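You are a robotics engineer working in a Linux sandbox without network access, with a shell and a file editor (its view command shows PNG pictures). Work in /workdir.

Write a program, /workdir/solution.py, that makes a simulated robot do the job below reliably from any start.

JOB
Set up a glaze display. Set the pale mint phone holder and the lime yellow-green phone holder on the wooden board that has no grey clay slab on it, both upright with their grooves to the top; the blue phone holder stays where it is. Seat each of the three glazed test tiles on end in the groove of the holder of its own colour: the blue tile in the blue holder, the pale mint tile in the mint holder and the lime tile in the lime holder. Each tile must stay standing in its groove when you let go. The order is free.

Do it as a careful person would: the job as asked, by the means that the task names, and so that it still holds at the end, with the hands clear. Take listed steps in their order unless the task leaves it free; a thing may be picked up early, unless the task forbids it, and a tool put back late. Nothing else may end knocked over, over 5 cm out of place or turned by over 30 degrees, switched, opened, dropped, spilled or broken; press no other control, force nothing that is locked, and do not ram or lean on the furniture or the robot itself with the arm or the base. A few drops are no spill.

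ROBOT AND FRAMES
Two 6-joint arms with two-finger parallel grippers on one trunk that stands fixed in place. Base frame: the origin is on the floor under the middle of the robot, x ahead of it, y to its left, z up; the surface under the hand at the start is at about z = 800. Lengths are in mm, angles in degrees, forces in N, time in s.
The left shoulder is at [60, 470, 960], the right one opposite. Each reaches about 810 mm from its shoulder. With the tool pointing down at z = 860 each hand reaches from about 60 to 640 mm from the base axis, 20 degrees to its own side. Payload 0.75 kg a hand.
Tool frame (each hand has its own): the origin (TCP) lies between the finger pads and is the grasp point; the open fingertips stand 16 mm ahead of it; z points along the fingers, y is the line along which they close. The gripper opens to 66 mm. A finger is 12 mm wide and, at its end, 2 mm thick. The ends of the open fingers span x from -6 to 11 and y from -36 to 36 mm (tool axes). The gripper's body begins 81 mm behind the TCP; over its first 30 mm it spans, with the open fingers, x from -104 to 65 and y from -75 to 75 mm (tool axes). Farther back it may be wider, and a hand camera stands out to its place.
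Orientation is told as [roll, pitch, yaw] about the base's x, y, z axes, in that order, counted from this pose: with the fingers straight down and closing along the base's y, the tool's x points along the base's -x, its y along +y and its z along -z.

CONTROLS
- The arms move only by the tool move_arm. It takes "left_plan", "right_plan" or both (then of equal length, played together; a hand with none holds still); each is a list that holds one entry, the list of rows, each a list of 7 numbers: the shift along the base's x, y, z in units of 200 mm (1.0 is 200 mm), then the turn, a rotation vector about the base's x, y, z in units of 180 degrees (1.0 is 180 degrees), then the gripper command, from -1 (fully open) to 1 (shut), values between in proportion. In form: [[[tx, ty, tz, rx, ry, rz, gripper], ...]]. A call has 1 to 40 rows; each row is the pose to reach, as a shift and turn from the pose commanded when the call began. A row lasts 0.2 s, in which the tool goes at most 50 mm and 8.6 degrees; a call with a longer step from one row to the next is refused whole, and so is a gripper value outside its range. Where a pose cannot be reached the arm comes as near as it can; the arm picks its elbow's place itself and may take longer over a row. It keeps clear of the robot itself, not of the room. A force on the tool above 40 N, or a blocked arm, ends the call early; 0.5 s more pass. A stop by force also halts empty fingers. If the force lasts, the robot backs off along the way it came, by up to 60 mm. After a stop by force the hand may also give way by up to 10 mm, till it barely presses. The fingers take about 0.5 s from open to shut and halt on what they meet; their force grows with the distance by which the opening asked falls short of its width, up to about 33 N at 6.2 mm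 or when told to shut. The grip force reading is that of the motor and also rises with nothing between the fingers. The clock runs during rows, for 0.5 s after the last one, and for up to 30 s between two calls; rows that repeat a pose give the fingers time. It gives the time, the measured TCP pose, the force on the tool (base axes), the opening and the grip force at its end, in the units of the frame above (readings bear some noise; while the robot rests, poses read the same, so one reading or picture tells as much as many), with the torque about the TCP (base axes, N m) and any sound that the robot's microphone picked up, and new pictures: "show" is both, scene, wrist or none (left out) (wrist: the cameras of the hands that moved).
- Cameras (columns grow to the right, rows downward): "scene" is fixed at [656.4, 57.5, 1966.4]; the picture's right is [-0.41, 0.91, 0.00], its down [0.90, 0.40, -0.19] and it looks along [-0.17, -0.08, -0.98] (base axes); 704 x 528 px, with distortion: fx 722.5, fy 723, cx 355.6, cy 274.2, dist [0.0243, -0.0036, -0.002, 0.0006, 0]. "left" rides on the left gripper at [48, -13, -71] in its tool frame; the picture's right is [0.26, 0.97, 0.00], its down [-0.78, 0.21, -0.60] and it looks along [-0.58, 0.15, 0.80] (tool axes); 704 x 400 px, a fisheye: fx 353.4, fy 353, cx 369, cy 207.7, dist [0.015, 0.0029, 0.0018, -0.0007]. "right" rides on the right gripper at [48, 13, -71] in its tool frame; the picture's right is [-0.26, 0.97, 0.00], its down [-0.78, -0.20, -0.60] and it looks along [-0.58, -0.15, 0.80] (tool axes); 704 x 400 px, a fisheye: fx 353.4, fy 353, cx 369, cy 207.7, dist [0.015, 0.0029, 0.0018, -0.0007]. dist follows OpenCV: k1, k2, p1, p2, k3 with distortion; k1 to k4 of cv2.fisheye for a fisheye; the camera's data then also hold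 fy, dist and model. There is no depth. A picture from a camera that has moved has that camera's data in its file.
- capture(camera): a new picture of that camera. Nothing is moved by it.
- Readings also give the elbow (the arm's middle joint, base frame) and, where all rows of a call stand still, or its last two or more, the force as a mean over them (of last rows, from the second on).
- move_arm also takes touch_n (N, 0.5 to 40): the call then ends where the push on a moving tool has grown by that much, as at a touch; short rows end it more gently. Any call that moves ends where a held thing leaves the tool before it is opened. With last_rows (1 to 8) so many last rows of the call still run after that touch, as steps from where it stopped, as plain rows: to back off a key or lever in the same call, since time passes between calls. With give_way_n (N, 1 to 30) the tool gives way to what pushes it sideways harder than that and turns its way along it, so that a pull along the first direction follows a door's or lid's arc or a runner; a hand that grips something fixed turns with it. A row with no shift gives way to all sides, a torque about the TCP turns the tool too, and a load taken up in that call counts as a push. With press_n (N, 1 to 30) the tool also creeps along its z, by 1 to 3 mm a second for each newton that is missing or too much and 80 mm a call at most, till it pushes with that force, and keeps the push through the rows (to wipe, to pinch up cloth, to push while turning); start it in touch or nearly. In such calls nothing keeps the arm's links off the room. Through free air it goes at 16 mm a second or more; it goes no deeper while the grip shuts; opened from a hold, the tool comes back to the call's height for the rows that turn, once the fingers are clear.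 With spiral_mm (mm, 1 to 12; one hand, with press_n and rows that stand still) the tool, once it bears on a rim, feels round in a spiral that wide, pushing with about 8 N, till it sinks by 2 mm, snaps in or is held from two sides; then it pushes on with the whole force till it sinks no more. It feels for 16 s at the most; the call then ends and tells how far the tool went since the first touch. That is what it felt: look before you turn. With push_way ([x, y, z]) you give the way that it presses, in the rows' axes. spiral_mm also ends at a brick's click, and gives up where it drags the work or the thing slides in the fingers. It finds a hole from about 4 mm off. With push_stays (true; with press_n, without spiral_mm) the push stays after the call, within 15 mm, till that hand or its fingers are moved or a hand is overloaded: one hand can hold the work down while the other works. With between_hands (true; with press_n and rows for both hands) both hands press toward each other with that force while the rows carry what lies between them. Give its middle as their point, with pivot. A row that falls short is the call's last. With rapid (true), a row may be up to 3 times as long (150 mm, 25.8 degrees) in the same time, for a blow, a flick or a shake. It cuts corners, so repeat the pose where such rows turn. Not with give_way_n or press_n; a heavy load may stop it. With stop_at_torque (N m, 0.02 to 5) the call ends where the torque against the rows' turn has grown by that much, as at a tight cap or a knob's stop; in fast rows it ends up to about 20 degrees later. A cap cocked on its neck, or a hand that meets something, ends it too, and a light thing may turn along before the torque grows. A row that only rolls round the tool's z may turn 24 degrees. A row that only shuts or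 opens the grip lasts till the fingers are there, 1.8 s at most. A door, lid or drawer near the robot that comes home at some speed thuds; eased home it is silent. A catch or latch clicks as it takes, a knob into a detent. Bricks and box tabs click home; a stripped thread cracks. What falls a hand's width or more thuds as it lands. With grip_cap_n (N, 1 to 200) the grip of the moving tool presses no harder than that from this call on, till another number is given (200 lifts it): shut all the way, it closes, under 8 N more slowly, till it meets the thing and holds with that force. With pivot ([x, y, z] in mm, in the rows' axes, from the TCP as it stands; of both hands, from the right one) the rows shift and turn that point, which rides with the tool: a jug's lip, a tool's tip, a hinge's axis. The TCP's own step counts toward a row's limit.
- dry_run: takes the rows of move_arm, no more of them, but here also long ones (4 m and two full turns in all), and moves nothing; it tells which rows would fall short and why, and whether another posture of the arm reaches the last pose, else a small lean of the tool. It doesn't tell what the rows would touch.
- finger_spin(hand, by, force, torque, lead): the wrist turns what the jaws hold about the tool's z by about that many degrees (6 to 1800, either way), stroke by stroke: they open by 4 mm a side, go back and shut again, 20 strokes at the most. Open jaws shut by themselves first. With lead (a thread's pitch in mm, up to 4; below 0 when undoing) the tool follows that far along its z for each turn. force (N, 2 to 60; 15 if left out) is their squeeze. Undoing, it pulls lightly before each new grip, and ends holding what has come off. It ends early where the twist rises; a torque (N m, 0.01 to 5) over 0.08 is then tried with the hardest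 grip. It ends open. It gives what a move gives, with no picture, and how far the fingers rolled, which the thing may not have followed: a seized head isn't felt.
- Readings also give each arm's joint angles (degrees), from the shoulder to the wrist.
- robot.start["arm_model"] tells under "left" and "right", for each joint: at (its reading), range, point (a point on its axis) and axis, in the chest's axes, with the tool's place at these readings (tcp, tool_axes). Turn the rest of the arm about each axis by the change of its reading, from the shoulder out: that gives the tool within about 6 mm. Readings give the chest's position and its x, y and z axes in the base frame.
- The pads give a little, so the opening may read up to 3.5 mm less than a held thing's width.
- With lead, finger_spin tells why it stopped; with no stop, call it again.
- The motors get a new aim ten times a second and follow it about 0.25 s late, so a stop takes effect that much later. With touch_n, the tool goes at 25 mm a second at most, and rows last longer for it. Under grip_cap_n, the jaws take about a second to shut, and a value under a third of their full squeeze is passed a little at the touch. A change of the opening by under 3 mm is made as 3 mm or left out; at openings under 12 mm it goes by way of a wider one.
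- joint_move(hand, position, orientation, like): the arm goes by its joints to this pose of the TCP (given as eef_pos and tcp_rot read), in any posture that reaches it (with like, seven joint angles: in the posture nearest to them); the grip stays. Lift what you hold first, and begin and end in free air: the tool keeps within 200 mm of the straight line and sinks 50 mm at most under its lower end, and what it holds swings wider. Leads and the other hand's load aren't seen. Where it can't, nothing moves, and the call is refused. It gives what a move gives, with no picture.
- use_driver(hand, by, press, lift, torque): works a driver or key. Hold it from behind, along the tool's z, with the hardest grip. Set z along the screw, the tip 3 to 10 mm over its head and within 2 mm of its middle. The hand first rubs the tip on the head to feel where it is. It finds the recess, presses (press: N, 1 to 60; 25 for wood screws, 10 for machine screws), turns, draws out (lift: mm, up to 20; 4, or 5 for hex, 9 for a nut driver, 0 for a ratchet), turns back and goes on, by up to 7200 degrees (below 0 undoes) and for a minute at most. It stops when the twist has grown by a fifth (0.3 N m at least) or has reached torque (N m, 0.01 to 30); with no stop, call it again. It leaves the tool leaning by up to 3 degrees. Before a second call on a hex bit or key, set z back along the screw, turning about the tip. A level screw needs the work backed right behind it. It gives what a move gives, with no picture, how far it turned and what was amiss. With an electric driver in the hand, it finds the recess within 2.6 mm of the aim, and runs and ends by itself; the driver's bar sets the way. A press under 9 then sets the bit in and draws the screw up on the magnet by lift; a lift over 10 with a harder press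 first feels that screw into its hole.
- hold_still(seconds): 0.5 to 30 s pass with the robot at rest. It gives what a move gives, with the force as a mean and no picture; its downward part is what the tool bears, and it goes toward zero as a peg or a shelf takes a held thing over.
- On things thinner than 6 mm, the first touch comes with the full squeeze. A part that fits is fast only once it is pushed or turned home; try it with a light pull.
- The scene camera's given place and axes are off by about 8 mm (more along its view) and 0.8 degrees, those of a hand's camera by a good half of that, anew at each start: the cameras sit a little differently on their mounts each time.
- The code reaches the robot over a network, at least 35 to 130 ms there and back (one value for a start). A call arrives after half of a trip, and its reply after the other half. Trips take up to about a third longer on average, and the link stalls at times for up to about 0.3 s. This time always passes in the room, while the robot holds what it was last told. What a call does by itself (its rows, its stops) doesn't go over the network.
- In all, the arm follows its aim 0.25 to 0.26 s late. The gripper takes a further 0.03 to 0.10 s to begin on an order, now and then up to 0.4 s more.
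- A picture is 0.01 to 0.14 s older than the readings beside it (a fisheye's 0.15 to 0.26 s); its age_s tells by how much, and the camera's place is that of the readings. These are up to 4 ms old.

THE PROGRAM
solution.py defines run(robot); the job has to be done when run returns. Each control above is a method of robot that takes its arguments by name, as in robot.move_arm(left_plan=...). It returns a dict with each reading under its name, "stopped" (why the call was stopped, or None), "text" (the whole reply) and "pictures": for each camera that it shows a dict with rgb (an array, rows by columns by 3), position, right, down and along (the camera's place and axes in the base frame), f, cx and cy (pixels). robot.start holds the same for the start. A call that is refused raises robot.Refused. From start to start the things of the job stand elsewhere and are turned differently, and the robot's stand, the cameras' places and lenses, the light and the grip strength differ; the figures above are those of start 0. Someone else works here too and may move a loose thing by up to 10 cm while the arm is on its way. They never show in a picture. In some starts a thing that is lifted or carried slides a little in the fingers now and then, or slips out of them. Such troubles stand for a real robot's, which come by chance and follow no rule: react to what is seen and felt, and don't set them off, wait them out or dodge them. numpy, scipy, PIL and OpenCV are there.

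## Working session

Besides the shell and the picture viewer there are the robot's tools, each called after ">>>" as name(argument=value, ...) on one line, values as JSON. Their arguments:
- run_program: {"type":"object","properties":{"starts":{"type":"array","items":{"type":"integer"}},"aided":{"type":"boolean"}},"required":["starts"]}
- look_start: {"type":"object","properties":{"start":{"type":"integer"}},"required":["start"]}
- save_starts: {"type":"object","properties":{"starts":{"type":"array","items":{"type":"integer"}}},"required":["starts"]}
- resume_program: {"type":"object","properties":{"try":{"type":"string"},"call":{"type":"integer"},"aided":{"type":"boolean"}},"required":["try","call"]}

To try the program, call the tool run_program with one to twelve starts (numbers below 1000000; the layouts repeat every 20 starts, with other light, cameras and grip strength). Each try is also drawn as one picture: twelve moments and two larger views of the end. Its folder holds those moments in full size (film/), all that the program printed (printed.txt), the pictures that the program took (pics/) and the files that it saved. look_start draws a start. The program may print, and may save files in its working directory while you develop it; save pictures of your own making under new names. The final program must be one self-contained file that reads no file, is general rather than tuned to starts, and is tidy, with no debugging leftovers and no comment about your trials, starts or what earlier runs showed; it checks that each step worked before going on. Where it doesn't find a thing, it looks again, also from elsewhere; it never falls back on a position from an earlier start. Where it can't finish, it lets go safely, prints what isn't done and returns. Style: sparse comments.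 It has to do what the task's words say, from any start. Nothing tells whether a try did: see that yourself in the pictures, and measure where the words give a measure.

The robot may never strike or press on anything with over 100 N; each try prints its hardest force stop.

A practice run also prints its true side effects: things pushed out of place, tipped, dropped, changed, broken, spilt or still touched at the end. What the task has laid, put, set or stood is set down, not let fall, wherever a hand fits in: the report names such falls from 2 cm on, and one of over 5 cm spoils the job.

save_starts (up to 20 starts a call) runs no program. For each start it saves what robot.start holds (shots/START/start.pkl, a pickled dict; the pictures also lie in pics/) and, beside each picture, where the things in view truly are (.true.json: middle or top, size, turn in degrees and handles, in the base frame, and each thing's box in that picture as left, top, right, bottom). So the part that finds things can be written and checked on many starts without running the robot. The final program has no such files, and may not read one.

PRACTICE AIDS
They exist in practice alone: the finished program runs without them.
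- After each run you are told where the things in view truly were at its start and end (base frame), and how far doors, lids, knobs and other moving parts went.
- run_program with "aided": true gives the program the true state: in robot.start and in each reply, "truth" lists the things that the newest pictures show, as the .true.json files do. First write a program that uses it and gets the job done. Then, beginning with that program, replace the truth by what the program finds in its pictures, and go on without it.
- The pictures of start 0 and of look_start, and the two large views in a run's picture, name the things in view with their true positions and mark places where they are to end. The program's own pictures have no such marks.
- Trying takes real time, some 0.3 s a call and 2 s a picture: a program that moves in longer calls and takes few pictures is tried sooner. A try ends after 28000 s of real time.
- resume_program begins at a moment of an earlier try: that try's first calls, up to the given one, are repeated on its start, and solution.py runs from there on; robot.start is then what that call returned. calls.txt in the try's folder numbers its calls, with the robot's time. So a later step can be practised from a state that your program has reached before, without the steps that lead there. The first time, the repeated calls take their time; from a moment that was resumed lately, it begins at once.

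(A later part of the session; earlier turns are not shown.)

```bash
cd /workdir && wc runs/013_start12/log.txt && cut -c1-220 runs/013_start12/log.txt | head -330
```

```text
   976  19539 100254 runs/013_start12/log.txt
== survey call 2
  [3] fit scene wb:0.94 bh:0.97 lh:0.64 mh:0.95 bt:1.00 lt:0.96 mt:1.00 wob 
== calibrate right call 3
  [6] r t=14.4 n=39  miss [ 1.1 -1.  -1.3] [-0.1 -0.   0. ] q [  54.   40.   69.  -48.   52. -102.] F [6.0, 8.5, 0.3] w 66.0
   choose [0.93, 0.48, 0.75, 0.57]
  [7] fit right wb:1.00 bh:0.92 mh:0.71 wob [-0.3  0.3  0.2 -0.1  0.   0. ]
       blue holder  [547.4 -44.  829.6] yaw -89.4 tilt 0.0 z0 811.9 | err [-2.6  1.  -0.4] yaw -90.0 tilt 0 z0 812.0 
   mount [ 2.1 -0.4  0.4  0.   0.2  0.2]
== survey call 7
  [10] r t=25.3 n=39  miss [ 0.1  0.4 -1.4] [0.  0.  0.1] q [-35. -12. 113.   0.  79.  -0.] F [-2.4, 3.4, -5.5] w 66.0
  [11] fit scene wb:0.94 bh:0.90 lh:0.61 mh:0.98 bt:1.00 lt:0.96 mt:1.00 wob 
== calibrate left call 11
  [14] l t=36.9 n=43  miss [-2.1 -1.6  0. ] [-0.1  0.1 -0.1] q [  54.   48.   54.  -32.   41. -133.] F [1.6, -2.7, -1.1] w 66.0
   choose [0.99, 0.45, 0.78, 0.55]
  [15] fit left wb:1.00 bh:0.99 lh:0.43 mh:0.12 lt:0.21 wob [-0.3  0.3  0.  -0.  -0.  -0. ]
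       blue holder  [547.9 -44.4 829.6] yaw -89.6 tilt 0.0 z0 811.9 | err [-2.1  0.6 -0.4] yaw -90.0 tilt 0 z0 812.0 
   mount [-1.2  1.9  1.6 -0.   0.  -0.3]
== survey call 15
  [18] l t=48.7 n=43  miss [ 0.   0.4 -0.3] [ 0.2  0.1 -0. ] q [-35. -12. 113.  -0.  79.   0.] F [-1.2, -2.1, -3.5] w 66.0
  [19] fit scene wb:0.94 bh:0.93 lh:0.61 mh:0.98 bt:1.00 lt:0.96 mt:1.00 wob 
== set_holder mint holder call 19
   plan mint holder left cost 5.58 tool z [0.14, -0.24, -0.96] goal [490.7  47.4 811.8]
  [20] l t=56.5 n=29  miss [ 2.5 -1.7 -0.4] [-0.1 -0.1 -0. ] q [ 28.  43.  55.   9.  68. 116.] F [18.1, -9.6, 0.9] w 66.0
   choose [1.0, 0.74, 0.55, 0.65]
  [21] fit left wb:0.33 mh:0.99 mt:0.33 wob [-1.4 -1.6 -0.6 -0.1 -0.3  0.1]
       mint holder  [595.8 157.  820. ] yaw 0.8 tilt 0.0 z0 800.0 | err [-4.2 -2.  -0. ] yaw 1.0 tilt 0 z0 800.0 
   plan mint holder left cost 5.65 tool z [0.14, -0.24, -0.96] goal [491.7  48.5 811.8]
  [22] l t=59.2 n=4  miss [-0.2  0.7  2.9] [-0.1 -0.1 -0.4] q [ 27.  45.  58.  10.  63. 114.] F [-15.0, 7.3, -3.6] w 55.1
  [23] fit left wb:0.08 mh:0.95 wob [-1.4 -1.6 -0.5 -0.1 -0.3  0.1]
       mint holder  [595.6 157.4 820. ] yaw 0.8 tilt 0.0 z0 800.0 | err [-4.4 -1.6  0. ] yaw 1.0 tilt 0 z0 800.0 
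  [24] l t=61.8 n=4  miss [ 0.   2.2 -1.7] [0.2 0.2 0.2] q [ 28.  50.  57.  10.  60. 114.] F [-0.3, 0.1, -1.2] w 55.1
  [25] fit left mh:0.95 wob [-1.1 -1.4 -0.3 -0.1 -0.2  0. ]
       mint holder  [595.3 156.9 820. ] yaw 0.9 tilt 0.0 z0 800.0 | err [-4.7 -2.1 -0. ] yaw 1.0 tilt 0 z0 800.0 
  [26] grip 0 40.6 30.2
  [27] l t=65.6 n=5  miss [-0.7  1.6 -4. ] [ 0.3  0.4 -0.2] q [ 27.  49.  56.  10.  64. 115.] F [-11.9, 6.3, -5.7] w 40.6
  [28] fit left mh:0.86 wob [-1.1 -1.4 -0.3 -0.1 -0.2  0. ]
       mint holder H [594.7 159.  839.5] yaw 0.6 tilt 0.3 z0 819.3 | err [-4.3 -2.  -0.5] yaw 1.0 tilt 1 z0 819.0 own [-0.5 -0.3  0.2  0.6 -0.1  0.4]
== lay mint holder call 28
  [29] l t=68.9 n=9  miss [-1.6  1.4 -4.8] [0.3 0.3 0.3] q [ 43.  42.  65.   6.  59. 131.] F [2.2, -1.8, -4.2] w 40.6
  [30] fit left wb:0.83 mh:1.00 bt:0.21 mt:0.33 wob [-0.5 -1.1 -0.7  0.  -0.3  0.1]
       mint holder H [490.4  50.5 851.8] yaw 0.4 tilt 0.8 z0 831.2 | err [-3.6 -0.5 -1.2] yaw 0.0 tilt 1 z0 833.0 own [-1.  -0.4  0.4  0.9 -0.6  0.5]
       mint tile  [329.2  95.8 803.5] yaw -39.4 tilt 0.0 z0 800.0 | err [-3.8  0.8  0.5] yaw -40.0 tilt 0 z0 800.0 
  [31] l t=71.7 n=7 PRESS miss [ 1.5 -1.3  2.5] [-0.5 -0.1  0.2] q [ 43.  44.  66.   8.  55. 129.] F [7.4, -7.3, 8.8] w 40.6
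  [32] l t=73.2 n=2 PRESS miss [ 1.9 -1.8  6.4] [-0.6 -0.4  0.2] q [ 43.  44.  66.   8.  55. 129.] F [11.1, -8.5, 13.2] w 40.6
  [34] grip 37.2 41.0 15.2
  [35] grip 43.6 43.9 0.1
  [36] grip 53.6 53.9 0.0
  [37] l t=81.3 n=7  miss [1.3 0.6 4. ] [-0.2 -0.6  0.1] q [ 42.  37.  68.   7.  59. 129.] F [3.5, -2.1, 0.5] w 53.9
  [38] fit left wb:1.00 mh:0.98 bt:0.42 mt:1.00 wob [-0.6 -0.4 -0.2  0.1 -0.2  0.3]
       mint holder  [495.   49.4 831.9] yaw 1.1 tilt 0.0 z0 811.9 | err [-3.   1.4 -0.1] yaw 0.0 tilt 0 z0 812.0 
== survey call 38
  [39] l t=89.5 n=33  miss [2.  1.9 1.4] [ 0.2 -0.3  0.1] q [-35. -12. 112.  -0.  79.   0.] F [4.5, 2.4, 1.9] w 66.0
  [40] fit scene wb:0.94 bh:0.95 lh:0.61 mh:0.90 bt:1.00 lt:0.96 mt:1.00 wob 
== set_holder lime holder call 40
   plan lime holder right cost 3.39 tool z [-0.01, -0.24, -0.97] goal [ 492.7 -145.   812.3]
  [42] r t=96.6 n=22  miss [-1.6 -1.   0.6] [0.  0.2 0. ] q [ 18.  32.  73. -12.  80. -64.] F [4.1, 0.3, 1.3] w 66.0
   choose [0.68, 0.57, 0.95, 0.65]
  [43] fit right wb:0.17 lh:0.94 lt:0.25 wob [-0.2  0.1  0.7 -0.2 -0.1  0.2]
       lime holder  [ 555.5 -365.9  820.5] yaw 179.2 tilt 0.0 z0 800.0 | err [0.5 0.1 0.5] yaw 178.0 tilt 0 z0 800.0 
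   plan lime holder right cost 3.40 tool z [0.14, 0.24, -0.96] goal [ 492.7 -144.9  812.3]
  [45] r t=105.8 n=32  miss [-0.3 -1.  -2.8] [ 0.1  0.3 -0.2] q [ 5. 29. 81. 16. 62. 91.] F [2.1, 0.4, -1.8] w 66.0
   choose [0.99, 0.49, 0.62, 0.53]
  [46] fit right lh:0.96 lt:0.97 wob [ 0.8  0.9  1.8 -0.3  0.2 -0.2]
       lime holder  [ 553.4 -366.3  820.5] yaw 179.0 tilt 0.0 z0 800.0 | err [-1.6 -0.3  0.5] yaw 178.0 tilt 0 z0 800.0 
   plan lime holder right cost 3.39 tool z [0.14, 0.24, -0.96] goal [ 491.4 -145.2  812.3]
  [47] r t=108.6 n=4  miss [ 0.2 -1.  -1.7] [-0.1  0.3  0.1] q [ 4. 32. 84. 17. 56. 87.] F [4.8, -0.7, -3.1] w 50.0
  [48] fit right lh:0.93 lt:0.88 wob [ 0.5  0.4  1.1 -0.   0.1 -0.1]
       lime holder  [ 554.1 -365.6  820.6] yaw 178.2 tilt 0.0 z0 800.1 | err [-0.9  0.4  0.6] yaw 178.0 tilt 0 z0 800.0 
  [49] r t=110.7 n=3  miss [2.1 1.2 2.8] [ 0.2 -0.3 -0.1] q [ 5. 36. 83. 18. 52. 89.] F [6.4, 0.2, -0.7] w 50.0
  [50] fit right lh:0.94 lt:0.96 wob [ 0.3  0.2  0.5  0.   0.1 -0.1]
       lime holder  [ 554.3 -365.4  820.6] yaw 178.1 tilt 0.1 z0 800.1 | err [-0.7  0.6  0.6] yaw 178.0 tilt 0 z0 800.0 
       lime tile  [ 399.2 -289.3  803.4] yaw -41.4 tilt 0.1 z0 799.9 | err [-2.8  0.7  0.4] yaw -41.0 tilt 0 z0 800.0 
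  [51] grip 0 35.0 29.2
  [52] r t=114.6 n=5  miss [-1.2 -1.  -2.5] [-0.2  0.2 -0. ] q [ 5. 34. 82. 17. 55. 90.] F [-0.4, -0.6, -4.2] w 35.0
  [53] fit right lh:1.00 lt:0.95 wob [-0.   0.6  0.8  0.1  0.1 -0.1]
       lime holder H [ 555.1 -365.8  843.4] yaw 178.1 tilt 1.4 z0 821.7 | err [-0.9  1.2  1.4] yaw 178.0 tilt 0 z0 821.0 own [ 0.6 -0.9 -0.4  1.2  1.   0.5]
== lay lime holder call 53
  [54] r t=118.5 n=12  miss [1.2 2.7 2.5] [ 0.1 -0.4  0. ] q [ 33.  35.  76.   8.  53. 120.] F [0.3, 0.5, -2.8] w 35.0
  [55] fit right wb:0.92 lh:1.00 bt:0.93 wob [-0.1  0.5 -0.2  0.1 -0.  -0. ]
       lime holder H [ 492.3 -142.1  860.1] yaw -179.8 tilt 0.8 z0 839.1 | err [-1.7  1.9  0.1] yaw -180.0 tilt 2 z0 838.0 own [ 0.2 -1.2 -0.3  1.8  0.4  0.3]
  [56] r t=121.5 n=8 PRESS miss [0.2 1.2 3.9] [ 0.1 -0.4  0. ] q [ 33.  36.  79.   9.  48. 119.] F [4.8, 2.2, 9.8] w 35.0
  [58] grip 31.6 35.4 15.5
  [59] grip 38.0 38.2 0.1
  [60] grip 48.0 48.3 0.0
  [61] r t=128.8 n=7  miss [-1.6  0.8 -1. ] [0.2 0.2 0.2] q [ 32.  30.  81.   9.  53. 119.] F [-0.7, -1.3, -3.4] w 48.3
  [62] fit right wb:0.95 lh:0.98 bt:0.93 lt:0.83 wob [-0.5  0.4 -0.2  0.3  0.1 -0.2]
       lime holder  [ 491.9 -143.9  832.4] yaw 179.9 tilt 0.0 z0 811.8 | err [-2.1  2.1  0.4] yaw -180.0 tilt 0 z0 812.0 
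== survey call 62
  [63] r t=136.0 n=28  miss [-0.7  0.9 -0.4] [ 0.2  0.3 -0.1] q [-35. -12. 113.   0.  80.   0.] F [-1.2, 0.3, -2.3] w 66.0
  [64] fit scene wb:0.98 bh:0.95 lh:0.95 mh:0.90 bt:1.00 lt:0.96 mt:1.00 wob 
== seat_tile blue tile call 64
   plan blue tile right cost 5.39 tool z [0.1, 0.19, -0.98] goal [340.  -80.  803.5]
  [65] r t=145.5 n=28  miss [0.8 1.  2.2] [ 0.4 -0.1  0.2] q [ 54.  13. 108.   4.  46.  -9.] F [-2.9, -4.4, -2.7] w 66.0
   choose [0.9]
  [66] fit right wb:0.88 bh:0.75 lh:0.93 mh:0.72 bt:0.52 lt:0.79 mt:0.70 wob [ 0.4 -1.3 -1.8  0.4  0.3  0.2]
       blue tile  [323.1 -84.7 803.4] yaw 63.3 tilt 0.0 z0 799.9 | err [-2.9  2.3  0.4] yaw -117.0 tilt 0 z0 800.0 
   plan blue tile right cost 5.36 tool z [0.09, 0.19, -0.98] goal [340.  -80.  803.5]
  [67] r t=150.6 n=6  miss [-0.4 -1.3  1.5] [ 0.2 -0.2 -0.1] q [ 54.  24. 103.   3.  41.  -8.] F [-0.7, -3.1, -1.9] w 66.0
  [68] fit right wb:0.08 lh:1.00 mh:0.30 bt:0.75 mt:0.93 wob [ 0.4 -0.7 -0.9  0.2  0.8  0.2]
       blue tile  [324.2 -85.4 803. ] yaw 63.2 tilt 0.1 z0 799.4 | err [-1.8  1.6 -0. ] yaw -117.0 tilt 0 z0 800.0 
  [69] r t=153.2 n=6 PRESS miss [-0.2  0.7  4.7] [ 0.1 -0.2  0.5] q [ 55.  26. 103.   2.  38.  -8.] F [-1.8, -3.6, 19.0] w 66.0
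  [71] fit right lh:0.79 mh:0.40 bt:0.89 mt:0.93 wob [ 1.3 -1.3 -0.3  0.2  0.9  0.2]
       lime holder  [ 490.4 -142.9  832.7] yaw -179.7 tilt 0.1 z0 812.1 | err [-3.6  3.1  0.7] yaw -180.0 tilt 0 z0 812.0 
       blue tile  [324.8 -86.  802.6] yaw 62.9 tilt 0.2 z0 798.9 | err [-1.2  1.  -0.4] yaw -117.0 tilt 0 z0 800.0 
  [72] grip 0 49.0 30.6
  [73] r t=158.0 n=5  miss [-0.3  0.7  0.6] [0.1 0.1 0.1] q [ 55.  23. 102.   2.  42.  -8.] F [3.5, 5.4, -0.4] w 49.0
  [74] fit right wb:0.29 lh:0.96 mh:0.30 bt:0.98 mt:0.83 wob [ 1.4 -1.5 -0.6  0.3  0.8  0.1]
       blue tile H [324.3 -85.  827.3] yaw 62.9 tilt 0.4 z0 823.6 | err [-0.7  1.  -0.7] yaw -117.0 tilt 0 z0 824.0 own [ 0.1 -0.1  0.1 -0.1 -0.1  0.6]
== lay blue tile call 74
  [75] r t=162.7 n=13  miss [-0.3 -0.5 -2.7] [-0.2  0.2 -0.1] q [ 49.  30.  90.  14.  56. -77.] F [2.4, 2.6, -2.4] w 49.0
  [76] fit right bh:0.46 lh:0.33 mh:0.67 bt:0.97 mt:0.91 wob [ 1.  -5.9 -1.   0.5  0.8  0.3]
       lime holder  [ 489.9 -142.4  832.7] yaw -179.7 tilt 0.1 z0 812.1 | err [-4.1  3.6  0.7] yaw -180.0 tilt 0 z0 812.0 
       blue tile H [339.1 -86.3 825.9] yaw 120.1 tilt 0.9 z0 821.7 | err [-2.9 -3.3 -1.1] yaw -60.0 tilt 1 z0 823.0 own [-0.   0.   0.1 -0.1 -0.1  0.1]
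  [77] r t=165.9 n=7 PRESS miss [ 0.1 -1.2  2.5] [-0.3  0.1  0.1] q [ 49.  33.  90.  13.  53. -77.] F [-3.5, -5.3, 9.0] w 49.0
  [78] r t=167.5 n=2 PRESS miss [ 0.4 -0.5  6.5] [-0.1  0.   0. ] q [ 49.  33.  90.  13.  53. -77.] F [-3.6, -7.4, 15.1] w 49.0
  [80] grip 45.6 49.1 15.7
  [81] grip 52.0 52.2 0.0
  [82] grip 66.0 66.0 0.0
  [83] r t=174.7 n=7  miss [-0.5  0.3  0.4] [ 0.1  0.  -0.2] q [ 48.  28.  89.  13.  59. -76.] F [2.4, 3.5, -1.8] w 66.0
  [84] fit right bh:0.28 lh:0.23 mh:0.76 bt:0.96 mt:0.75 wob [ 0.9 -5.6 -0.1  0.5  0.7  0. ]
       lime holder  [ 489.8 -142.3  832.7] yaw -179.8 tilt 0.1 z0 812.1 | err [-4.2  3.7  0.7] yaw -180.0 tilt 0 z0 812.0 
       blue tile  [338.8 -80.3 803.3] yaw 120.0 tilt 0.1 z0 799.8 | err [-5.2 -2.3  0.3] yaw -60.0 tilt 0 z0 800.0 
== survey call 84
  [86] r t=183.0 n=30  miss [-2.8 -0.6  0. ] [ 0.   0.4 -0.2] q [-35. -12. 113.  -0.  80.  -0.] F [-1.5, 1.2, -2.1] w 66.0
  [87] fit scene wb:0.98 bh:0.95 lh:0.92 mh:0.90 bt:0.54 lt:0.96 mt:1.00 wob 
== seat_tile blue tile call 87
   plan blue tile right cost 1.83 tool z [-0.34, 0.58, -0.74] goal [546.6 -40.7 854.4]
  [89] r t=191.6 n=31  miss [-1.6  1.3  0.8] [ 0.  -0.3  0.3] q [  27.   29.   98.   48.   64. -117.] F [-0.3, 1.3, -2.3] w 66.0
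   choose [0.96]
  [90] fit right bh:0.41 lh:0.95 mh:0.15 bt:0.99 mt:0.48 wob [-1.7 -1.8  0.3 -0.1  0.  -0.3]
       lime holder  [ 490.2 -142.7  832.7] yaw -179.7 tilt 0.1 z0 812.2 | err [-3.8  3.3  0.7] yaw -180.0 tilt 0 z0 812.0 
       blue tile  [337.1 -74.9 803.4] yaw 119.8 tilt 0.0 z0 799.9 | err [-6.9  3.1  0.4] yaw -60.0 tilt 0 z0 800.0 
   plan blue tile right cost 1.84 tool z [-0.33, 0.58, -0.74] goal [546.9 -41.  854.4]
  [91] r t=194.7 n=7  miss [ 1. -0.  2.] [-0.2 -0.1 -0. ] q [  36.   34.   97.   53.   57. -115.] F [-3.2, -2.8, -0.4] w 66.0
  [92] fit right bt:0.78 mt:0.52 wob [-1.4 -1.6  0.4  0.  -0.1 -0.3]
       blue tile  [337.8 -75.8 803.4] yaw 119.8 tilt 0.0 z0 799.9 | err [-6.2  2.2  0.4] yaw -60.0 tilt 0 z0 800.0 
  [93] r t=197.3 n=6 PRESS miss [0.3 1.1 5.9] [ 0.4  0.2 -0.3] q [  36.   36.   97.   55.   56. -118.] F [-2.7, -6.5, 15.6] w 66.0
  [95] fit right bt:0.77 mt:0.44 wob [-1.4 -2.3 -0.3 -0.2  0.  -0.1]
       blue tile  [338.  -78.3 802.9] yaw 120.0 tilt 0.3 z0 799.2 | err [-6.  -0.3 -0.1] yaw -60.0 tilt 0 z0 800.0 
  [96] grip 0 49.0 29.9
  [97] r t=202.1 n=5  miss [ 0.1 -0.   0.1] [ 0.  -0.2  0.2] q [  36.   33.   97.   53.   58. -115.] F [4.2, 2.0, -0.7] w 49.0
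  [98] fit right mh:0.13 bt:0.92 mt:0.62 wob [-2.3 -1.9  0.6 -0.1  0.3  0.1]
       blue tile H [338.6 -76.7 828.4] yaw 120.5 tilt 0.2 z0 824.8 | err [-6.4  0.3  0.4] yaw -59.0 tilt 0 z0 824.0 own [ 0.   0.1 -0.1 -0.5 -0.  -0.8]
   !! 99 stopped in row 7 (right hand): the held thing left the tool; the commanded pose is now the measured one
[99] the right arm stopped: stopped in row 7 (right hand): the held thing left the tool; the commanded pose is now the measured one
== recover call 99
  [100] r t=207.4 n=5  miss [1.6 2.7 9.2] [ 0.7 -0.5 -0.1] q [ 34.  25.  92.  50.  63. -75.] F [-4.6, -1.7, -3.4] w 0.0
  [102] r t=214.7 n=27  miss [2.6 1.2 8.6] [-0.7 -0.3  1. ] q [-34. -13. 112.  -0.  80.  -0.] F [2.8, -2.3, 0.1] w 65.8
== survey call 102
  [103] fit scene wb:0.96 bh:0.95 lh:0.95 mh:0.90 bt:1.00 lt:0.96 mt:1.00 wob 
== seat_tile blue tile call 103
   plan blue tile right cost 2.76 tool z [-0.26, 0.49, -0.83] goal [547.1 -40.7 854.4]
  [105] r t=223.0 n=29  miss [1.3 1.  6.6] [ 0.6  0.2 -0.4] q [  30.   28.   94.   40.   62. -106.] F [-4.9, -4.2, -0.9] w 65.8
   choose [0.99]
  [106] fit right wb:0.04 bh:0.65 lh:0.81 mh:0.08 bt:1.00 mt:0.45 wob [-1.9 -2.6  0.5 -0.3  0.1  0.7]
       lime holder  [ 490.5 -142.5  832.7] yaw -179.7 tilt 0.1 z0 812.1 | err [-3.5  3.5  0.7] yaw -180.0 tilt 0 z0 812.0 
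       blue tile  [352.9 -81.  803.5] yaw -61.3 tilt 0.0 z0 800.0 | err [-6.1  1.   0.5] yaw -62.0 tilt 0 z0 800.0 
   plan blue tile right cost 2.75 tool z [-0.27, 0.49, -0.83] goal [547.2 -40.7 854.5]
  [107] r t=225.9 n=6  miss [0.9 0.2 4.4] [ 0.3 -0.2  0. ] q [  37.   33.   95.   43.   55. -106.] F [-1.8, -1.0, -0.6] w 65.8
  [108] fit right bh:0.08 lh:0.54 mh:0.04 bt:0.99 mt:0.46 wob [-3.8 -2.   0.4 -0.3  0.2  0.7]
       blue holder  [547.3 -40.7 829.7] yaw -89.5 tilt 0.0 z0 811.9 | err [-2.7  4.3 -0.3] yaw -90.0 tilt 0 z0 812.0 
       lime holder  [ 490.7 -142.2  832.7] yaw -179.7 tilt 0.1 z0 812.1 | err [-3.3  3.8  0.7] yaw -180.0 tilt 0 z0 812.0 
       blue tile  [351.  -80.5 803.4] yaw -61.8 tilt 0.0 z0 799.9 | err [-8.   1.5  0.4] yaw -62.0 tilt 0 z0 800.0 
  [109] r t=228.5 n=6 PRESS miss [1.3 0.5 5.8] [ 0.4  0.1 -0. ] q [  37.   34.   95.   45.   53. -107.] F [-2.9, -5.8, 9.6] w 66.0
  [111] fit right bt:0.85 mt:0.21 wob [-3.7 -2.  -0.2 -0.4  0.1  0.7]
       blue tile  [350.8 -81.5 803.4] yaw -61.2 tilt 0.1 z0 799.8 | err [-8.2  0.5  0.4] yaw -62.0 tilt 0 z0 800.0 
  [112] grip 0 49.0 29.9
  [113] r t=233.2 n=5  miss [0.9 0.5 1.3] [ 0.3  0.2 -0.1] q [  37.   32.   94.   44.   56. -105.] F [-2.3, 0.1, -2.9] w 49.0
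  [114] fit right bh:0.17 lh:0.97 mh:0.06 bt:0.94 mt:0.43 wob [-3.5 -1.7  0.3 -0.3 -0.1  0.7]
       blue holder  [547.6 -40.6 829.7] yaw -89.5 tilt 0.0 z0 811.9 | err [-2.4  4.4 -0.3] yaw -90.0 tilt 0 z0 812.0 
< truncated lines 172-192 >
...rr [-3.   3.7  0.7] yaw -180.0 tilt 0 z0 812.0 
       blue tile  [373.4 -90.8 803.4] yaw -68.7 tilt 0.1 z0 799.9 | err [-5.6  0.2  0.4] yaw -69.0 tilt 0 z0 800.0 
  [125] r t=263.8 n=5 PRESS miss [ 6.2 -3.3  5.8] [ 0.6 -0.3  0.1] q [ 44.  35.  88.  15.  53. -74.] F [-0.2, 0.9, 10.9] w 66.0
  [127] fit right lh:0.95 bt:1.00 mt:0.62 wob [-2.5 -0.8  0.4 -0.4 -0.1  0.2]
       lime holder  [ 491.  -142.3  832.7] yaw -179.7 tilt 0.0 z0 812.1 | err [-3.   3.7  0.7] yaw -180.0 tilt 0 z0 812.0 
       blue tile  [373.  -90.1 803.3] yaw -68.3 tilt 0.1 z0 799.7 | err [-6.   0.9  0.3] yaw -69.0 tilt 0 z0 800.0 
  [128] grip 0 49.1 30.4
  [129] r t=268.6 n=5  miss [-0.3 -0.1  0.5] [0.3 0.3 0.4] q [ 43.  32.  87.  16.  56. -75.] F [-3.0, -0.7, -1.2] w 49.1
  [130] fit right bh:0.11 lh:0.84 bt:0.99 mt:0.45 wob [-2.1 -0.8  0.9 -0.4 -0.   0.2]
       blue holder  [547.6 -40.5 829.8] yaw -89.5 tilt 0.1 z0 812.0 | err [-2.4  4.5 -0.2] yaw -90.0 tilt 0 z0 812.0 
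       lime holder  [ 491.  -142.3  832.6] yaw -179.8 tilt 0.1 z0 812.1 | err [-3.   3.7  0.6] yaw -180.0 tilt 0 z0 812.0 
       blue tile H [377.2 -87.2 828.3] yaw -66.4 tilt 0.4 z0 824.6 | err [-5.8  2.8  0.3] yaw -66.0 tilt 0 z0 824.0 own [-0.1  0.2 -0.  -0.3 -0.3 -1.4]
== lay blue tile call 130
  [131] r t=271.6 n=5  miss [ 1.2 -0.6  2.8] [ 0.5 -0.1  0.2] q [ 47.  29.  91.  16.  55. -78.] F [-2.8, -2.1, -1.7] w 49.1
  [132] fit right bh:0.46 lh:0.68 mh:0.21 bt:0.98 mt:0.55 wob [-1.7 -1.9  0.7 -0.4  0.5  0.2]
       lime holder  [ 490.6 -142.3  832.6] yaw -179.8 tilt 0.1 z0 812.1 | err [-3.4  3.7  0.6] yaw -180.0 tilt 0 z0 812.0 
       blue tile H [341.  -81.6 832.2] yaw -59.8 tilt 0.7 z0 828.2 | err [-6.   0.4  0.2] yaw -60.0 tilt 0 z0 828.0 own [-0.1 -0.1  0.1 -0.  -0.1 -0. ]
  [133] r t=275.2 n=9 PRESS miss [-1.3  1.9  3.7] [ 0.4 -0.2  0.5] q [ 47.  32.  92.  16.  51. -79.] F [4.7, 2.9, 12.0] w 49.1
  [135] grip 45.7 49.5 15.5
  [136] grip 52.1 52.4 0.0
  [137] grip 66.0 66.0 0.1
  [138] r t=282.6 n=7  miss [ 1.8 -2.6 -0.4] [ 0.2  0.3 -0.1] q [ 45.  27.  91.  16.  58. -79.] F [2.7, 1.4, -1.6] w 66.0
  [139] fit right bh:0.62 lh:0.97 bt:0.98 mt:0.49 wob [ 0.2 -0.9  0.6 -0.4  0.4  0.2]
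       lime holder  [ 490.7 -142.3  832.6] yaw -179.8 tilt 0.1 z0 812.0 | err [-3.3  3.7  0.6] yaw -180.0 tilt 0 z0 812.0 
       blue tile  [340.2 -76.9 803.5] yaw -58.9 tilt 0.1 z0 799.9 | err [-5.8  2.1  0.5] yaw -59.0 tilt 0 z0 800.0 
== survey call 139
  [141] r t=290.7 n=29  miss [ 3.5 -1.1  3.7] [-1.   0.1  0.1] q [-34. -12. 112.  -1.  79.   1.] F [6.3, -4.3, 3.9] w 66.0
  [142] fit scene wb:0.98 bh:0.98 lh:0.95 mh:0.90 bt:0.96 lt:0.96 mt:1.00 wob 
== seat_tile blue tile call 142
   plan blue tile right cost 1.88 tool z [-0.35, 0.57, -0.74] goal [547.3 -40.4 854.6]
  [144] r t=299.3 n=31  miss [-2.8 -2.2 -1.9] [-0.5  0.5 -0.1] q [  27.   30.   97.   48.   65. -117.] F [-3.3, -0.9, -2.9] w 66.0
   choose [0.89]
  [145] fit right bh:0.12 lh:0.71 mh:0.58 bt:0.88 mt:0.48 wob [-1.  -4.   0.7 -0.5  0.9  0.2]
       lime holder  [ 490.5 -142.1  832.6] yaw -179.9 tilt 0.1 z0 812.0 | err [-3.5  3.9  0.6] yaw -180.0 tilt 0 z0 812.0 
       blue tile  [340.3 -81.1 803.5] yaw -59.9 tilt 0.1 z0 799.9 | err [-5.7 -2.1  0.5] yaw -59.0 tilt 0 z0 800.0 
   plan blue tile right cost 1.86 tool z [-0.34, 0.58, -0.74] goal [547.3 -40.1 854.6]
  [146] r t=302.2 n=6  miss [-2.6 -1.  -0.7] [-0.4  0.3  0.2] q [  35.   33.   98.   53.   57. -117.] F [2.9, 3.2, -2.1] w 66.0
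  [147] fit right bh:0.08 mh:0.50 bt:0.72 mt:0.48 wob [-1.5 -3.4  1.  -0.6  0.9  0.3]
       blue tile  [339.2 -80.2 803.4] yaw -60.4 tilt 0.3 z0 799.6 | err [-6.8 -1.2  0.4] yaw -59.0 tilt 0 z0 800.0 
  [148] r t=304.6 n=5 PRESS miss [ 0.6 -6.7  5.8] [-0.3  1.  -0.6] q [  34.   35.   99.   55.   56. -119.] F [-7.0, -7.9, 17.0] w 66.0
  [150] fit right bh:0.08 bt:0.86 mt:0.49 wob [-1.3 -3.3  0.7 -0.4  0.9  0.2]
       blue tile  [338.4 -80.  803.4] yaw -59.4 tilt 0.5 z0 799.6 | err [-7.6 -1.   0.4] yaw -59.0 tilt 0 z0 800.0 
  [151] grip 0 49.0 30.4
  [152] r t=309.4 n=5  miss [0.4 0.8 0.8] [ 0.4  0.1 -0.1] q [  34.   32.   99.   54.   58. -116.] F [-1.4, 1.0, -2.1] w 49.0
  [153] fit right bh:0.33 mh:0.88 bt:0.88 mt:0.42 wob [-1.2 -3.8  0.3 -0.1  1.1  0.1]
       blue tile H [337.7 -80.4 829. ] yaw -61.0 tilt 1.6 z0 824.4 | err [-6.3 -1.4  1. ] yaw -61.0 tilt 0 z0 824.0 own [-0.1  0.2 -0.1 -0.5 -0.1 -0.2]
  [156] r t=319.9 n=34  miss [ 4.3 -1.8 -2.8] [-2.1  0.5  0. ] q [26. 30. 81. 49. 58. 94.] F [0.3, -0.1, -2.9] w 49.0
  [157] fit right wb:0.73 bh:1.00 lh:0.93 mh:0.98 bt:0.92 mt:0.71 wob [ 1.2  0.8 -0.  -0.1  0.  -0.3]
       lime holder  [ 490.5 -142.1  832.6] yaw -179.9 tilt 0.1 z0 812.0 | err [-3.5  3.9  0.6] yaw -180.0 tilt 0 z0 812.0 
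       blue tile H [ 489.  -102.8  912.8] yaw 85.1 tilt 87.3 z0 875.1 | err [-2.   4.2 -0.2] yaw 85.0 tilt 87 z0 875.0 own [-0.3 -0.3  0.2 -0.3  0.  -0.1]
  [158] r t=323.3 n=7  miss [ 2.8  1.1 -1.3] [-1.5  0.4  0.4] q [ 28.  49.  48.  45.  66. 106.] F [10.2, 5.1, 0.5] w 49.0
  [159] fit right wb:1.00 bh:1.00 lh:0.95 mh:0.97 bt:0.96 mt:0.73 wob [-0.9  2.4 -0.9 -0.1 -0.2  0. ]
       blue holder  [546.8 -39.7 829.8] yaw -89.5 tilt 0.1 z0 812.0 | err [-3.2  5.3 -0.2] yaw -90.0 tilt 0 z0 812.0 
       blue tile H [548.6 -42.2 901.7] yaw 78.2 tilt 87.9 z0 863.9 | err [-4.4  6.8 -1.3] yaw 80.0 tilt 88 z0 865.0 own [-0.2  0.4  0.2  0.2  0.3  0.1]
  [160] r t=325.5 n=1  miss [ 4.9 -2.2 -2.4] [-1.9  0.2 -0.4] q [ 27.  49.  50.  45.  64. 105.] F [4.7, 1.7, -1.8] w 49.0
  [161] r t=327.1 n=1  miss [ 4.8 -1.7 -0.4] [-1.6  0.  -0.3] q [ 27.  49.  51.  45.  64. 105.] F [14.4, 6.7, 1.3] w 49.0
  [162] r t=328.8 n=1  miss [ 4.2 -1.2  0.9] [-1.4  0.  -0.1] q [ 27.  49.  51.  46.  64. 104.] F [-15.7, -7.1, -4.1] w 49.0
  [163] fit right wb:1.00 bh:0.97 lh:0.92 mh:0.86 bt:0.88 mt:0.73 wob [ 0.4  1.  -0.9 -0.2 -0.3 -0.1]
       blue holder  [546.5 -39.4 829.8] yaw -89.2 tilt 0.1 z0 812.0 | err [-3.5  5.6 -0.2] yaw -90.0 tilt 0 z0 812.0 
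       lime holder  [ 490.7 -142.1  832.6] yaw -180.0 tilt 0.2 z0 812.0 | err [-3.3  3.9  0.6] yaw -180.0 tilt 0 z0 812.0 
       blue tile H [552.7 -47.1 889.3] yaw 85.7 tilt 87.7 z0 851.6 | err [-3.3  5.9 -2.7] yaw 88.0 tilt 88 z0 854.0 own [-0.1 -0.1 -0.2  0.3  0.4  0.1]
  [164] r t=331.2 n=2  miss [ 2.3  0.7 -0.8] [-1.4  0.1  0.1] q [ 28.  50.  53.  47.  62. 101.] F [-14.0, -6.4, -4.5] w 49.0
  [165] r t=332.8 n=1  miss [ 5.7 -3.   1.2] [-1.2 -0.1 -0.2] q [ 27.  50.  53.  47.  62. 101.] F [-5.1, -3.4, -3.6] w 49.0
  [166] r t=334.3 n=1  miss [1.7 2.8 5.9] [-0.7 -0.3  0.3] q [ 28.  50.  53.  48.  62. 101.] F [0.7, -0.1, -2.0] w 49.0
  [167] fit right wb:1.00 bh:1.00 lh:0.96 mh:0.84 bt:0.89 mt:0.69 wob [ 0.6  1.4 -0.7 -0.1 -0.2 -0.1]
       blue holder  [546.5 -39.7 829.7] yaw -88.9 tilt 0.1 z0 811.9 | err [-3.5  5.3 -0.3] yaw -90.0 tilt 0 z0 812.0 
       lime holder  [ 490.7 -142.2  832.6] yaw 180.0 tilt 0.2 z0 811.9 | err [-3.3  3.8  0.6] yaw -180.0 tilt 0 z0 812.0 
       blue tile H [548.7 -40.8 874. ] yaw 104.2 tilt 89.1 z0 836.4 | err [-2.3  6.2 -2. ] yaw 110.0 tilt 89 z0 838.0 own [ 0.   0.1 -0.3  0.1  0.6 -0.1]
  [168] r t=337.4 n=5  miss [ 4.  -1.6  2.4] [-0.7  0.1 -0.3] q [ 28.  51.  54.  48.  61. 100.] F [-11.6, -5.5, -5.2] w 49.0
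  [169] r t=339.4 n=4 PRESS miss [1.6 2.  5. ] [-0.5 -0.3  0.4] q [28. 51. 54. 49. 60. 99.] F [4.3, 1.7, 4.4] w 49.0
  [171] fit right wb:0.37 bh:0.82 lh:0.92 mh:0.54 bt:0.93 mt:0.69 wob [ 0.2  1.5 -1.6 -0.  -0.4 -0. ]
       blue holder  [547.4 -38.7 830. ] yaw -88.4 tilt 0.1 z0 812.2 | err [-2.6  6.3  0. ] yaw -90.0 tilt 0 z0 812.0 
       lime holder  [ 491.  -142.1  832.6] yaw 179.9 tilt 0.2 z0 811.9 | err [-3.   3.9  0.6] yaw -180.0 tilt 0 z0 812.0 
       mint holder  [494.4  53.1 832.4] yaw 0.3 tilt 0.4 z0 812.1 | err [-3.6  5.1  0.4] yaw 0.0 tilt 0 z0 812.0 
       blue tile H [552.3 -40.9 863.2] yaw 116.3 tilt 88.5 z0 825.4 | err [-3.7  6.1 -3.8] yaw 123.0 tilt 88 z0 829.0 own [-0.1  0.1 -0.2  0.3  0.3  0.2]
  [172] r t=343.5 n=7  miss [5.1 0.2 8.3] [-0.6 -0.7 -0. ] q [ 28.  50.  45.  44.  66. 107.] F [21.6, 10.0, 2.1] w 49.0
  [173] fit right wb:0.90 bh:0.96 lh:1.00 mh:0.99 bt:0.93 mt:0.72 wob [ 0.9  0.8  2.   0.1 -0.2 -0.2]
       blue tile H [558.7 -41.7 915.5] yaw 123.3 tilt 88.0 z0 877.4 | err [-2.3  5.3  1.5] yaw 128.0 tilt 88 z0 876.0 own [-0.2 -0.4 -0.1  0.   0.   0.1]
  [174] r t=346.2 n=3  miss [ 3.5 -0.9 11.8] [-0.1 -0.7  0.1] q [ 28.  47.  53.  47.  63. 103.] F [-3.7, -3.1, -2.4] w 49.0
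  [175] r t=348.0 n=2  miss [1.  1.6 5.1] [-0.6 -0.1  0.3] q [ 28.  48.  53.  47.  63. 103.] F [-4.6, -1.8, -3.1] w 49.0
  [176] r t=349.5 n=1  miss [2.5 1.2 9.6] [-0.3 -0.5  0.2] q [ 28.  48.  52.  47.  63. 103.] F [-13.3, -6.5, -5.6] w 49.0
  [177] fit right wb:1.00 bh:0.97 lh:0.94 mh:0.97 bt:0.94 mt:0.73 wob [ 0.1  0.8 -1.8 -0.2  0.  -0.1]
       blue holder  [546.9 -39.6 829.9] yaw -89.3 tilt 0.1 z0 812.1 | err [-3.1  5.4 -0.1] yaw -90.0 tilt 0 z0 812.0 
       blue tile H [549.4 -43.2 898.3] yaw 117.4 tilt 88.8 z0 860.4 | err [-2.6  4.8 -2.7] yaw 134.0 tilt 89 z0 863.0 own [ 0.   0.2 -0.1 -0.3  0.5 -0.1]
  [178] r t=352.2 n=3  miss [4.6 1.  7.9] [-0.4 -0.5  0.3] q [ 28.  50.  53.  48.  61. 100.] F [11.9, 5.5, -1.4] w 49.0
  [179] r t=353.9 n=1  miss [ 4.5  1.5 11.3] [-0.1 -0.8  0.3] q [ 28.  49.  53.  48.  61. 100.] F [13.2, 5.3, -0.6] w 49.0
  [180] r t=355.7 n=2  miss [ 4.5  1.  14.6] [-0.1 -1.   0.1] q [ 28.  49.  54.  48.  61. 100.] F [17.6, 8.4, 1.2] w 49.0
  [181] fit right wb:1.00 bh:0.91 lh:0.91 mh:0.85 bt:0.88 mt:0.71 wob [ 0.3  1.  -0.9 -0.1 -0.  -0.1]
       blue holder  [546.9 -39.8 829.9] yaw -89.4 tilt 0.1 z0 812.1 | err [-3.1  5.2 -0.1] yaw -90.0 tilt 0 z0 812.0 
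       lime holder  [ 490.9 -142.3  832.6] yaw 179.9 tilt 0.2 z0 811.9 | err [-3.1  3.7  0.6] yaw -180.0 tilt 0 z0 812.0 
       blue tile H [552.3 -42.8 883.7] yaw 163.8 tilt 89.6 z0 845.6 | err [-2.7  5.2 -2.3] yaw 164.0 tilt 90 z0 847.0 own [-0.   0.1 -0.3 -0.1  0.3 -0.1]
  [182] r t=359.5 n=9  miss [ 2.7  1.6 14.5] [-0.1 -0.7  0.4] q [28. 50. 54. 49. 61. 99.] F [-15.5, -6.9, -3.0] w 49.0
  [183] r t=361.9 n=6 PRESS miss [ 2.7 -0.   9.5] [-0.1 -0.7  0.2] q [28. 50. 55. 50. 59. 98.] F [3.7, 1.7, 4.1] w 49.0
  [185] fit right wb:1.00 bh:0.98 lh:0.90 mh:0.83 bt:0.92 mt:0.69 wob [ 0.   1.2 -2.1 -0.1 -0.  -0.2]
       blue holder  [547.1 -39.6 829.8] yaw -89.4 tilt 0.1 z0 812.0 | err [-2.9  5.4 -0.2] yaw -90.0 tilt 0 z0 812.0 
       lime holder  [ 491.1 -142.3  832.6] yaw 179.9 tilt 0.2 z0 811.9 | err [-2.9  3.7  0.6] yaw -180.0 tilt 0 z0 812.0 
       blue tile H [552.5 -42.3 866.7] yaw 151.4 tilt 89.5 z0 828.8 | err [-2.5  5.7 -3.3] yaw 147.0 tilt 89 z0 832.0 own [-0.1 -0.1 -0.3  0.1  0.2 -0. ]
  [186] r t=366.2 n=7  miss [ 5.1  1.3 13.8] [-0.1 -1.   0.1] q [ 28.  48.  47.  45.  66. 106.] F [17.2, 7.9, 1.8] w 49.0
  [187] fit right wb:0.83 bh:0.97 lh:0.92 mh:1.00 bt:0.89 mt:0.70 wob [ 0.1  0.4 -1.  -0.2  0.1 -0.1]
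       blue tile H [558.  -41.5 921.1] yaw 149.1 tilt 89.1 z0 883.0 | err [-3.   4.5 -2.9] yaw 159.0 tilt 89 z0 885.0 own [-0.1 -0.3 -0.2  0.4  0.1  0.2]
  [188] r t=368.8 n=3  miss [ 3.1  1.3 16.3] [ 0.2 -1.1  0.1] q [ 28.  47.  53.  47.  62. 102.] F [-12.9, -6.0, -2.5] w 49.0
  [189] r t=370.6 n=2  miss [ 2.9 -0.3  9.9] [-0.2 -0.5  0.3] q [ 28.  47.  53.  47.  63. 102.] F [10.4, 4.5, -0.8] w 49.0
  [190] r t=372.1 n=1  miss [ 2.6  1.1 10.9] [-0.1 -0.7  0.3] q [ 28.  47.  53.  47.  62. 102.] F [-4.7, -2.5, -2.4] w 49.0
  [191] fit right wb:0.95 bh:0.99 lh:1.00 mh:0.99 bt:0.88 mt:0.73 wob [ 0.6  1.1 -0.7 -0.1 -0.  -0.1]
       blue holder  [547.2 -39.5 829.6] yaw -89.5 tilt 0.1 z0 811.8 | err [-2.8  5.5 -0.4] yaw -90.0 tilt 0 z0 812.0 
       blue tile H [550.9 -42.5 904. ] yaw 153.4 tilt 89.4 z0 866.0 | err [-2.1  5.5 -2. ] yaw 160.0 tilt 89 z0 868.0 own [ 0.1  0.2 -0.2 -0.2  0.6 -0. ]
  [192] r t=374.9 n=4  miss [3.3 0.7 9.7] [-0.3 -0.6  0.2] q [ 28.  49.  54.  48.  61. 100.] F [-3.9, -3.8, -3.3] w 49.0
  [193] r t=376.5 n=1  miss [ 3.3  0.8 10.1] [-0.2 -0.6  0.3] q [ 28.  49.  54.  48.  61. 100.] F [-3.1, -1.1, -2.1] w 49.0
  [194] r t=378.1 n=1  miss [ 3.1  0.9 14.3] [ 0.1 -0.9  0.2] q [28. 48. 55. 49. 61. 99.] F [-15.7, -6.9, -3.6] w 49.0
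  [195] fit right wb:1.00 bh:0.91 lh:0.98 mh:0.86 bt:0.89 mt:0.73 wob [ 0.5  1.  -1.7 -0.2 -0.2 -0.1]
       blue holder  [547.  -39.8 829.6] yaw -89.2 tilt 0.1 z0 811.8 | err [-3.   5.2 -0.4] yaw -90.0 tilt 0 z0 812.0 
       lime holder  [ 491.2 -142.3  832.5] yaw 180.0 tilt 0.3 z0 811.8 | err [-2.8  3.7  0.5] yaw -180.0 tilt 0 z0 812.0 
       blue tile H [550.9 -43.1 880.8] yaw 161.9 tilt 89.6 z0 842.7 | err [-2.1  4.9 -3.2] yaw 167.0 tilt 90 z0 846.0 own [-0.   0.  -0.2 -0.1  0.4 -0.1]
  [196] r t=381.6 n=8  miss [ 3.   0.3 11.3] [-0.4 -0.7 -0.1] q [28. 49. 55. 49. 60. 99.] F [-14.5, -7.5, -3.7] w 49.0
  [197] r t=384.0 n=6 PRESS miss [3.4 0.5 6.6] [-0.4 -0.3  0. ] q [28. 51. 55. 49. 60. 98.] F [3.6, 3.1, 4.9] w 49.0
  [199] fit right wb:1.00 bh:0.95 lh:0.95 mh:0.80 bt:0.94 mt:0.69 wob [-0.5  1.3 -2.8 -0.2 -0.  -0.1]
       blue holder  [547.4 -39.4 829.5] yaw -89.5 tilt 0.0 z0 811.7 | err [-2.6  5.6 -0.5] yaw -90.0 tilt 0 z0 812.0 
       lime holder  [ 491.4 -142.1  832.5] yaw 180.0 tilt 0.3 z0 811.8 | err [-2.6  3.9  0.5] yaw -180.0 tilt 0 z0 812.0 
       mint holder  [494.7  53.3 832.4] yaw 0.1 tilt 0.3 z0 812.2 | err [-3.3  5.3  0.4] yaw 0.0 tilt 0 z0 812.0 
       blue tile H [552.3 -41.4 863.4] yaw 121.9 tilt 89.0 z0 825.6 | err [-3.7  5.6 -6.6] yaw 140.0 tilt 89 z0 832.0 own [ 0.  -0.  -0.2 -0.   0.4 -0. ]
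  [200] r t=388.2 n=7  miss [ 3.9  1.6 11. ] [-0.2 -0.7  0.3] q [ 28.  49.  46.  45.  66. 106.] F [9.1, 5.8, 0.4] w 49.0
[200] the blue tile does not go into its groove
== recover call 200
== put_down blue tile call 200
  [202] r t=397.4 n=34  miss [1.7 0.7 6.8] [ 1.6 -0.5 -1. ] q [  34.   29.  100.   54.   59. -115.] F [5.7, 4.1, -2.9] w 49.0
  [203] r t=399.8 n=6 PRESS miss [0.1 1.2 7.1] [ 1.5 -0.3 -0.4] q [  34.   31.  100.   55.   58. -117.] F [-7.5, -5.6, 3.3] w 49.0
  [205] grip 45.6 49.1 16.4
  [206] grip 52.0 52.2 0.0
  [207] grip 66.0 66.0 0.1
  [208] r t=406.8 n=7  miss [ 2.7  1.4 11.4] [ 1.8 -0.9 -0.7] q [  28.   25.  100.   53.   64. -117.] F [-0.1, -0.4, -1.3] w 66.0
  [210] r t=414.9 n=31  miss [1.6 6.  3.4] [-0.  -0.6  1.3] q [-34. -13. 113.   0.  79.  -0.] F [2.8, -1.3, -2.7] w 66.0
== survey call 210
  [211] fit scene wb:1.00 bh:1.00 lh:0.95 mh:0.88 bt:1.00 lt:0.96 mt:1.00 wob 
== seat_tile blue tile call 211
   plan blue tile right cost 1.85 tool z [-0.32, 0.59, -0.74] goal [547.5 -39.5 854.4]
  [213] r t=423.3 n=30  miss [-1.   1.3  3.6] [ 1.1  0.  -0.2] q [  27.   29.   99.   50.   63. -118.] F [1.3, 0.9, -4.1] w 66.0
   choose [0.98]
  [214] fit right bh:0.62 lh:1.00 mh:0.48 bt:0.99 mt:0.47 wob [-1.1 -1.7  0.5  0.1 -0.4  0.1]
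       lime holder  [ 491.5 -142.   832.5] yaw 180.0 tilt 0.3 z0 811.8 | err [-2.5  4.   0.5] yaw -180.0 tilt 0 z0 812.0 
       blue tile  [338.3 -77.3 803.5] yaw -61.6 tilt 0.0 z0 799.9 | err [-4.7  2.7  0.5] yaw -61.0 tilt 0 z0 800.0 
```

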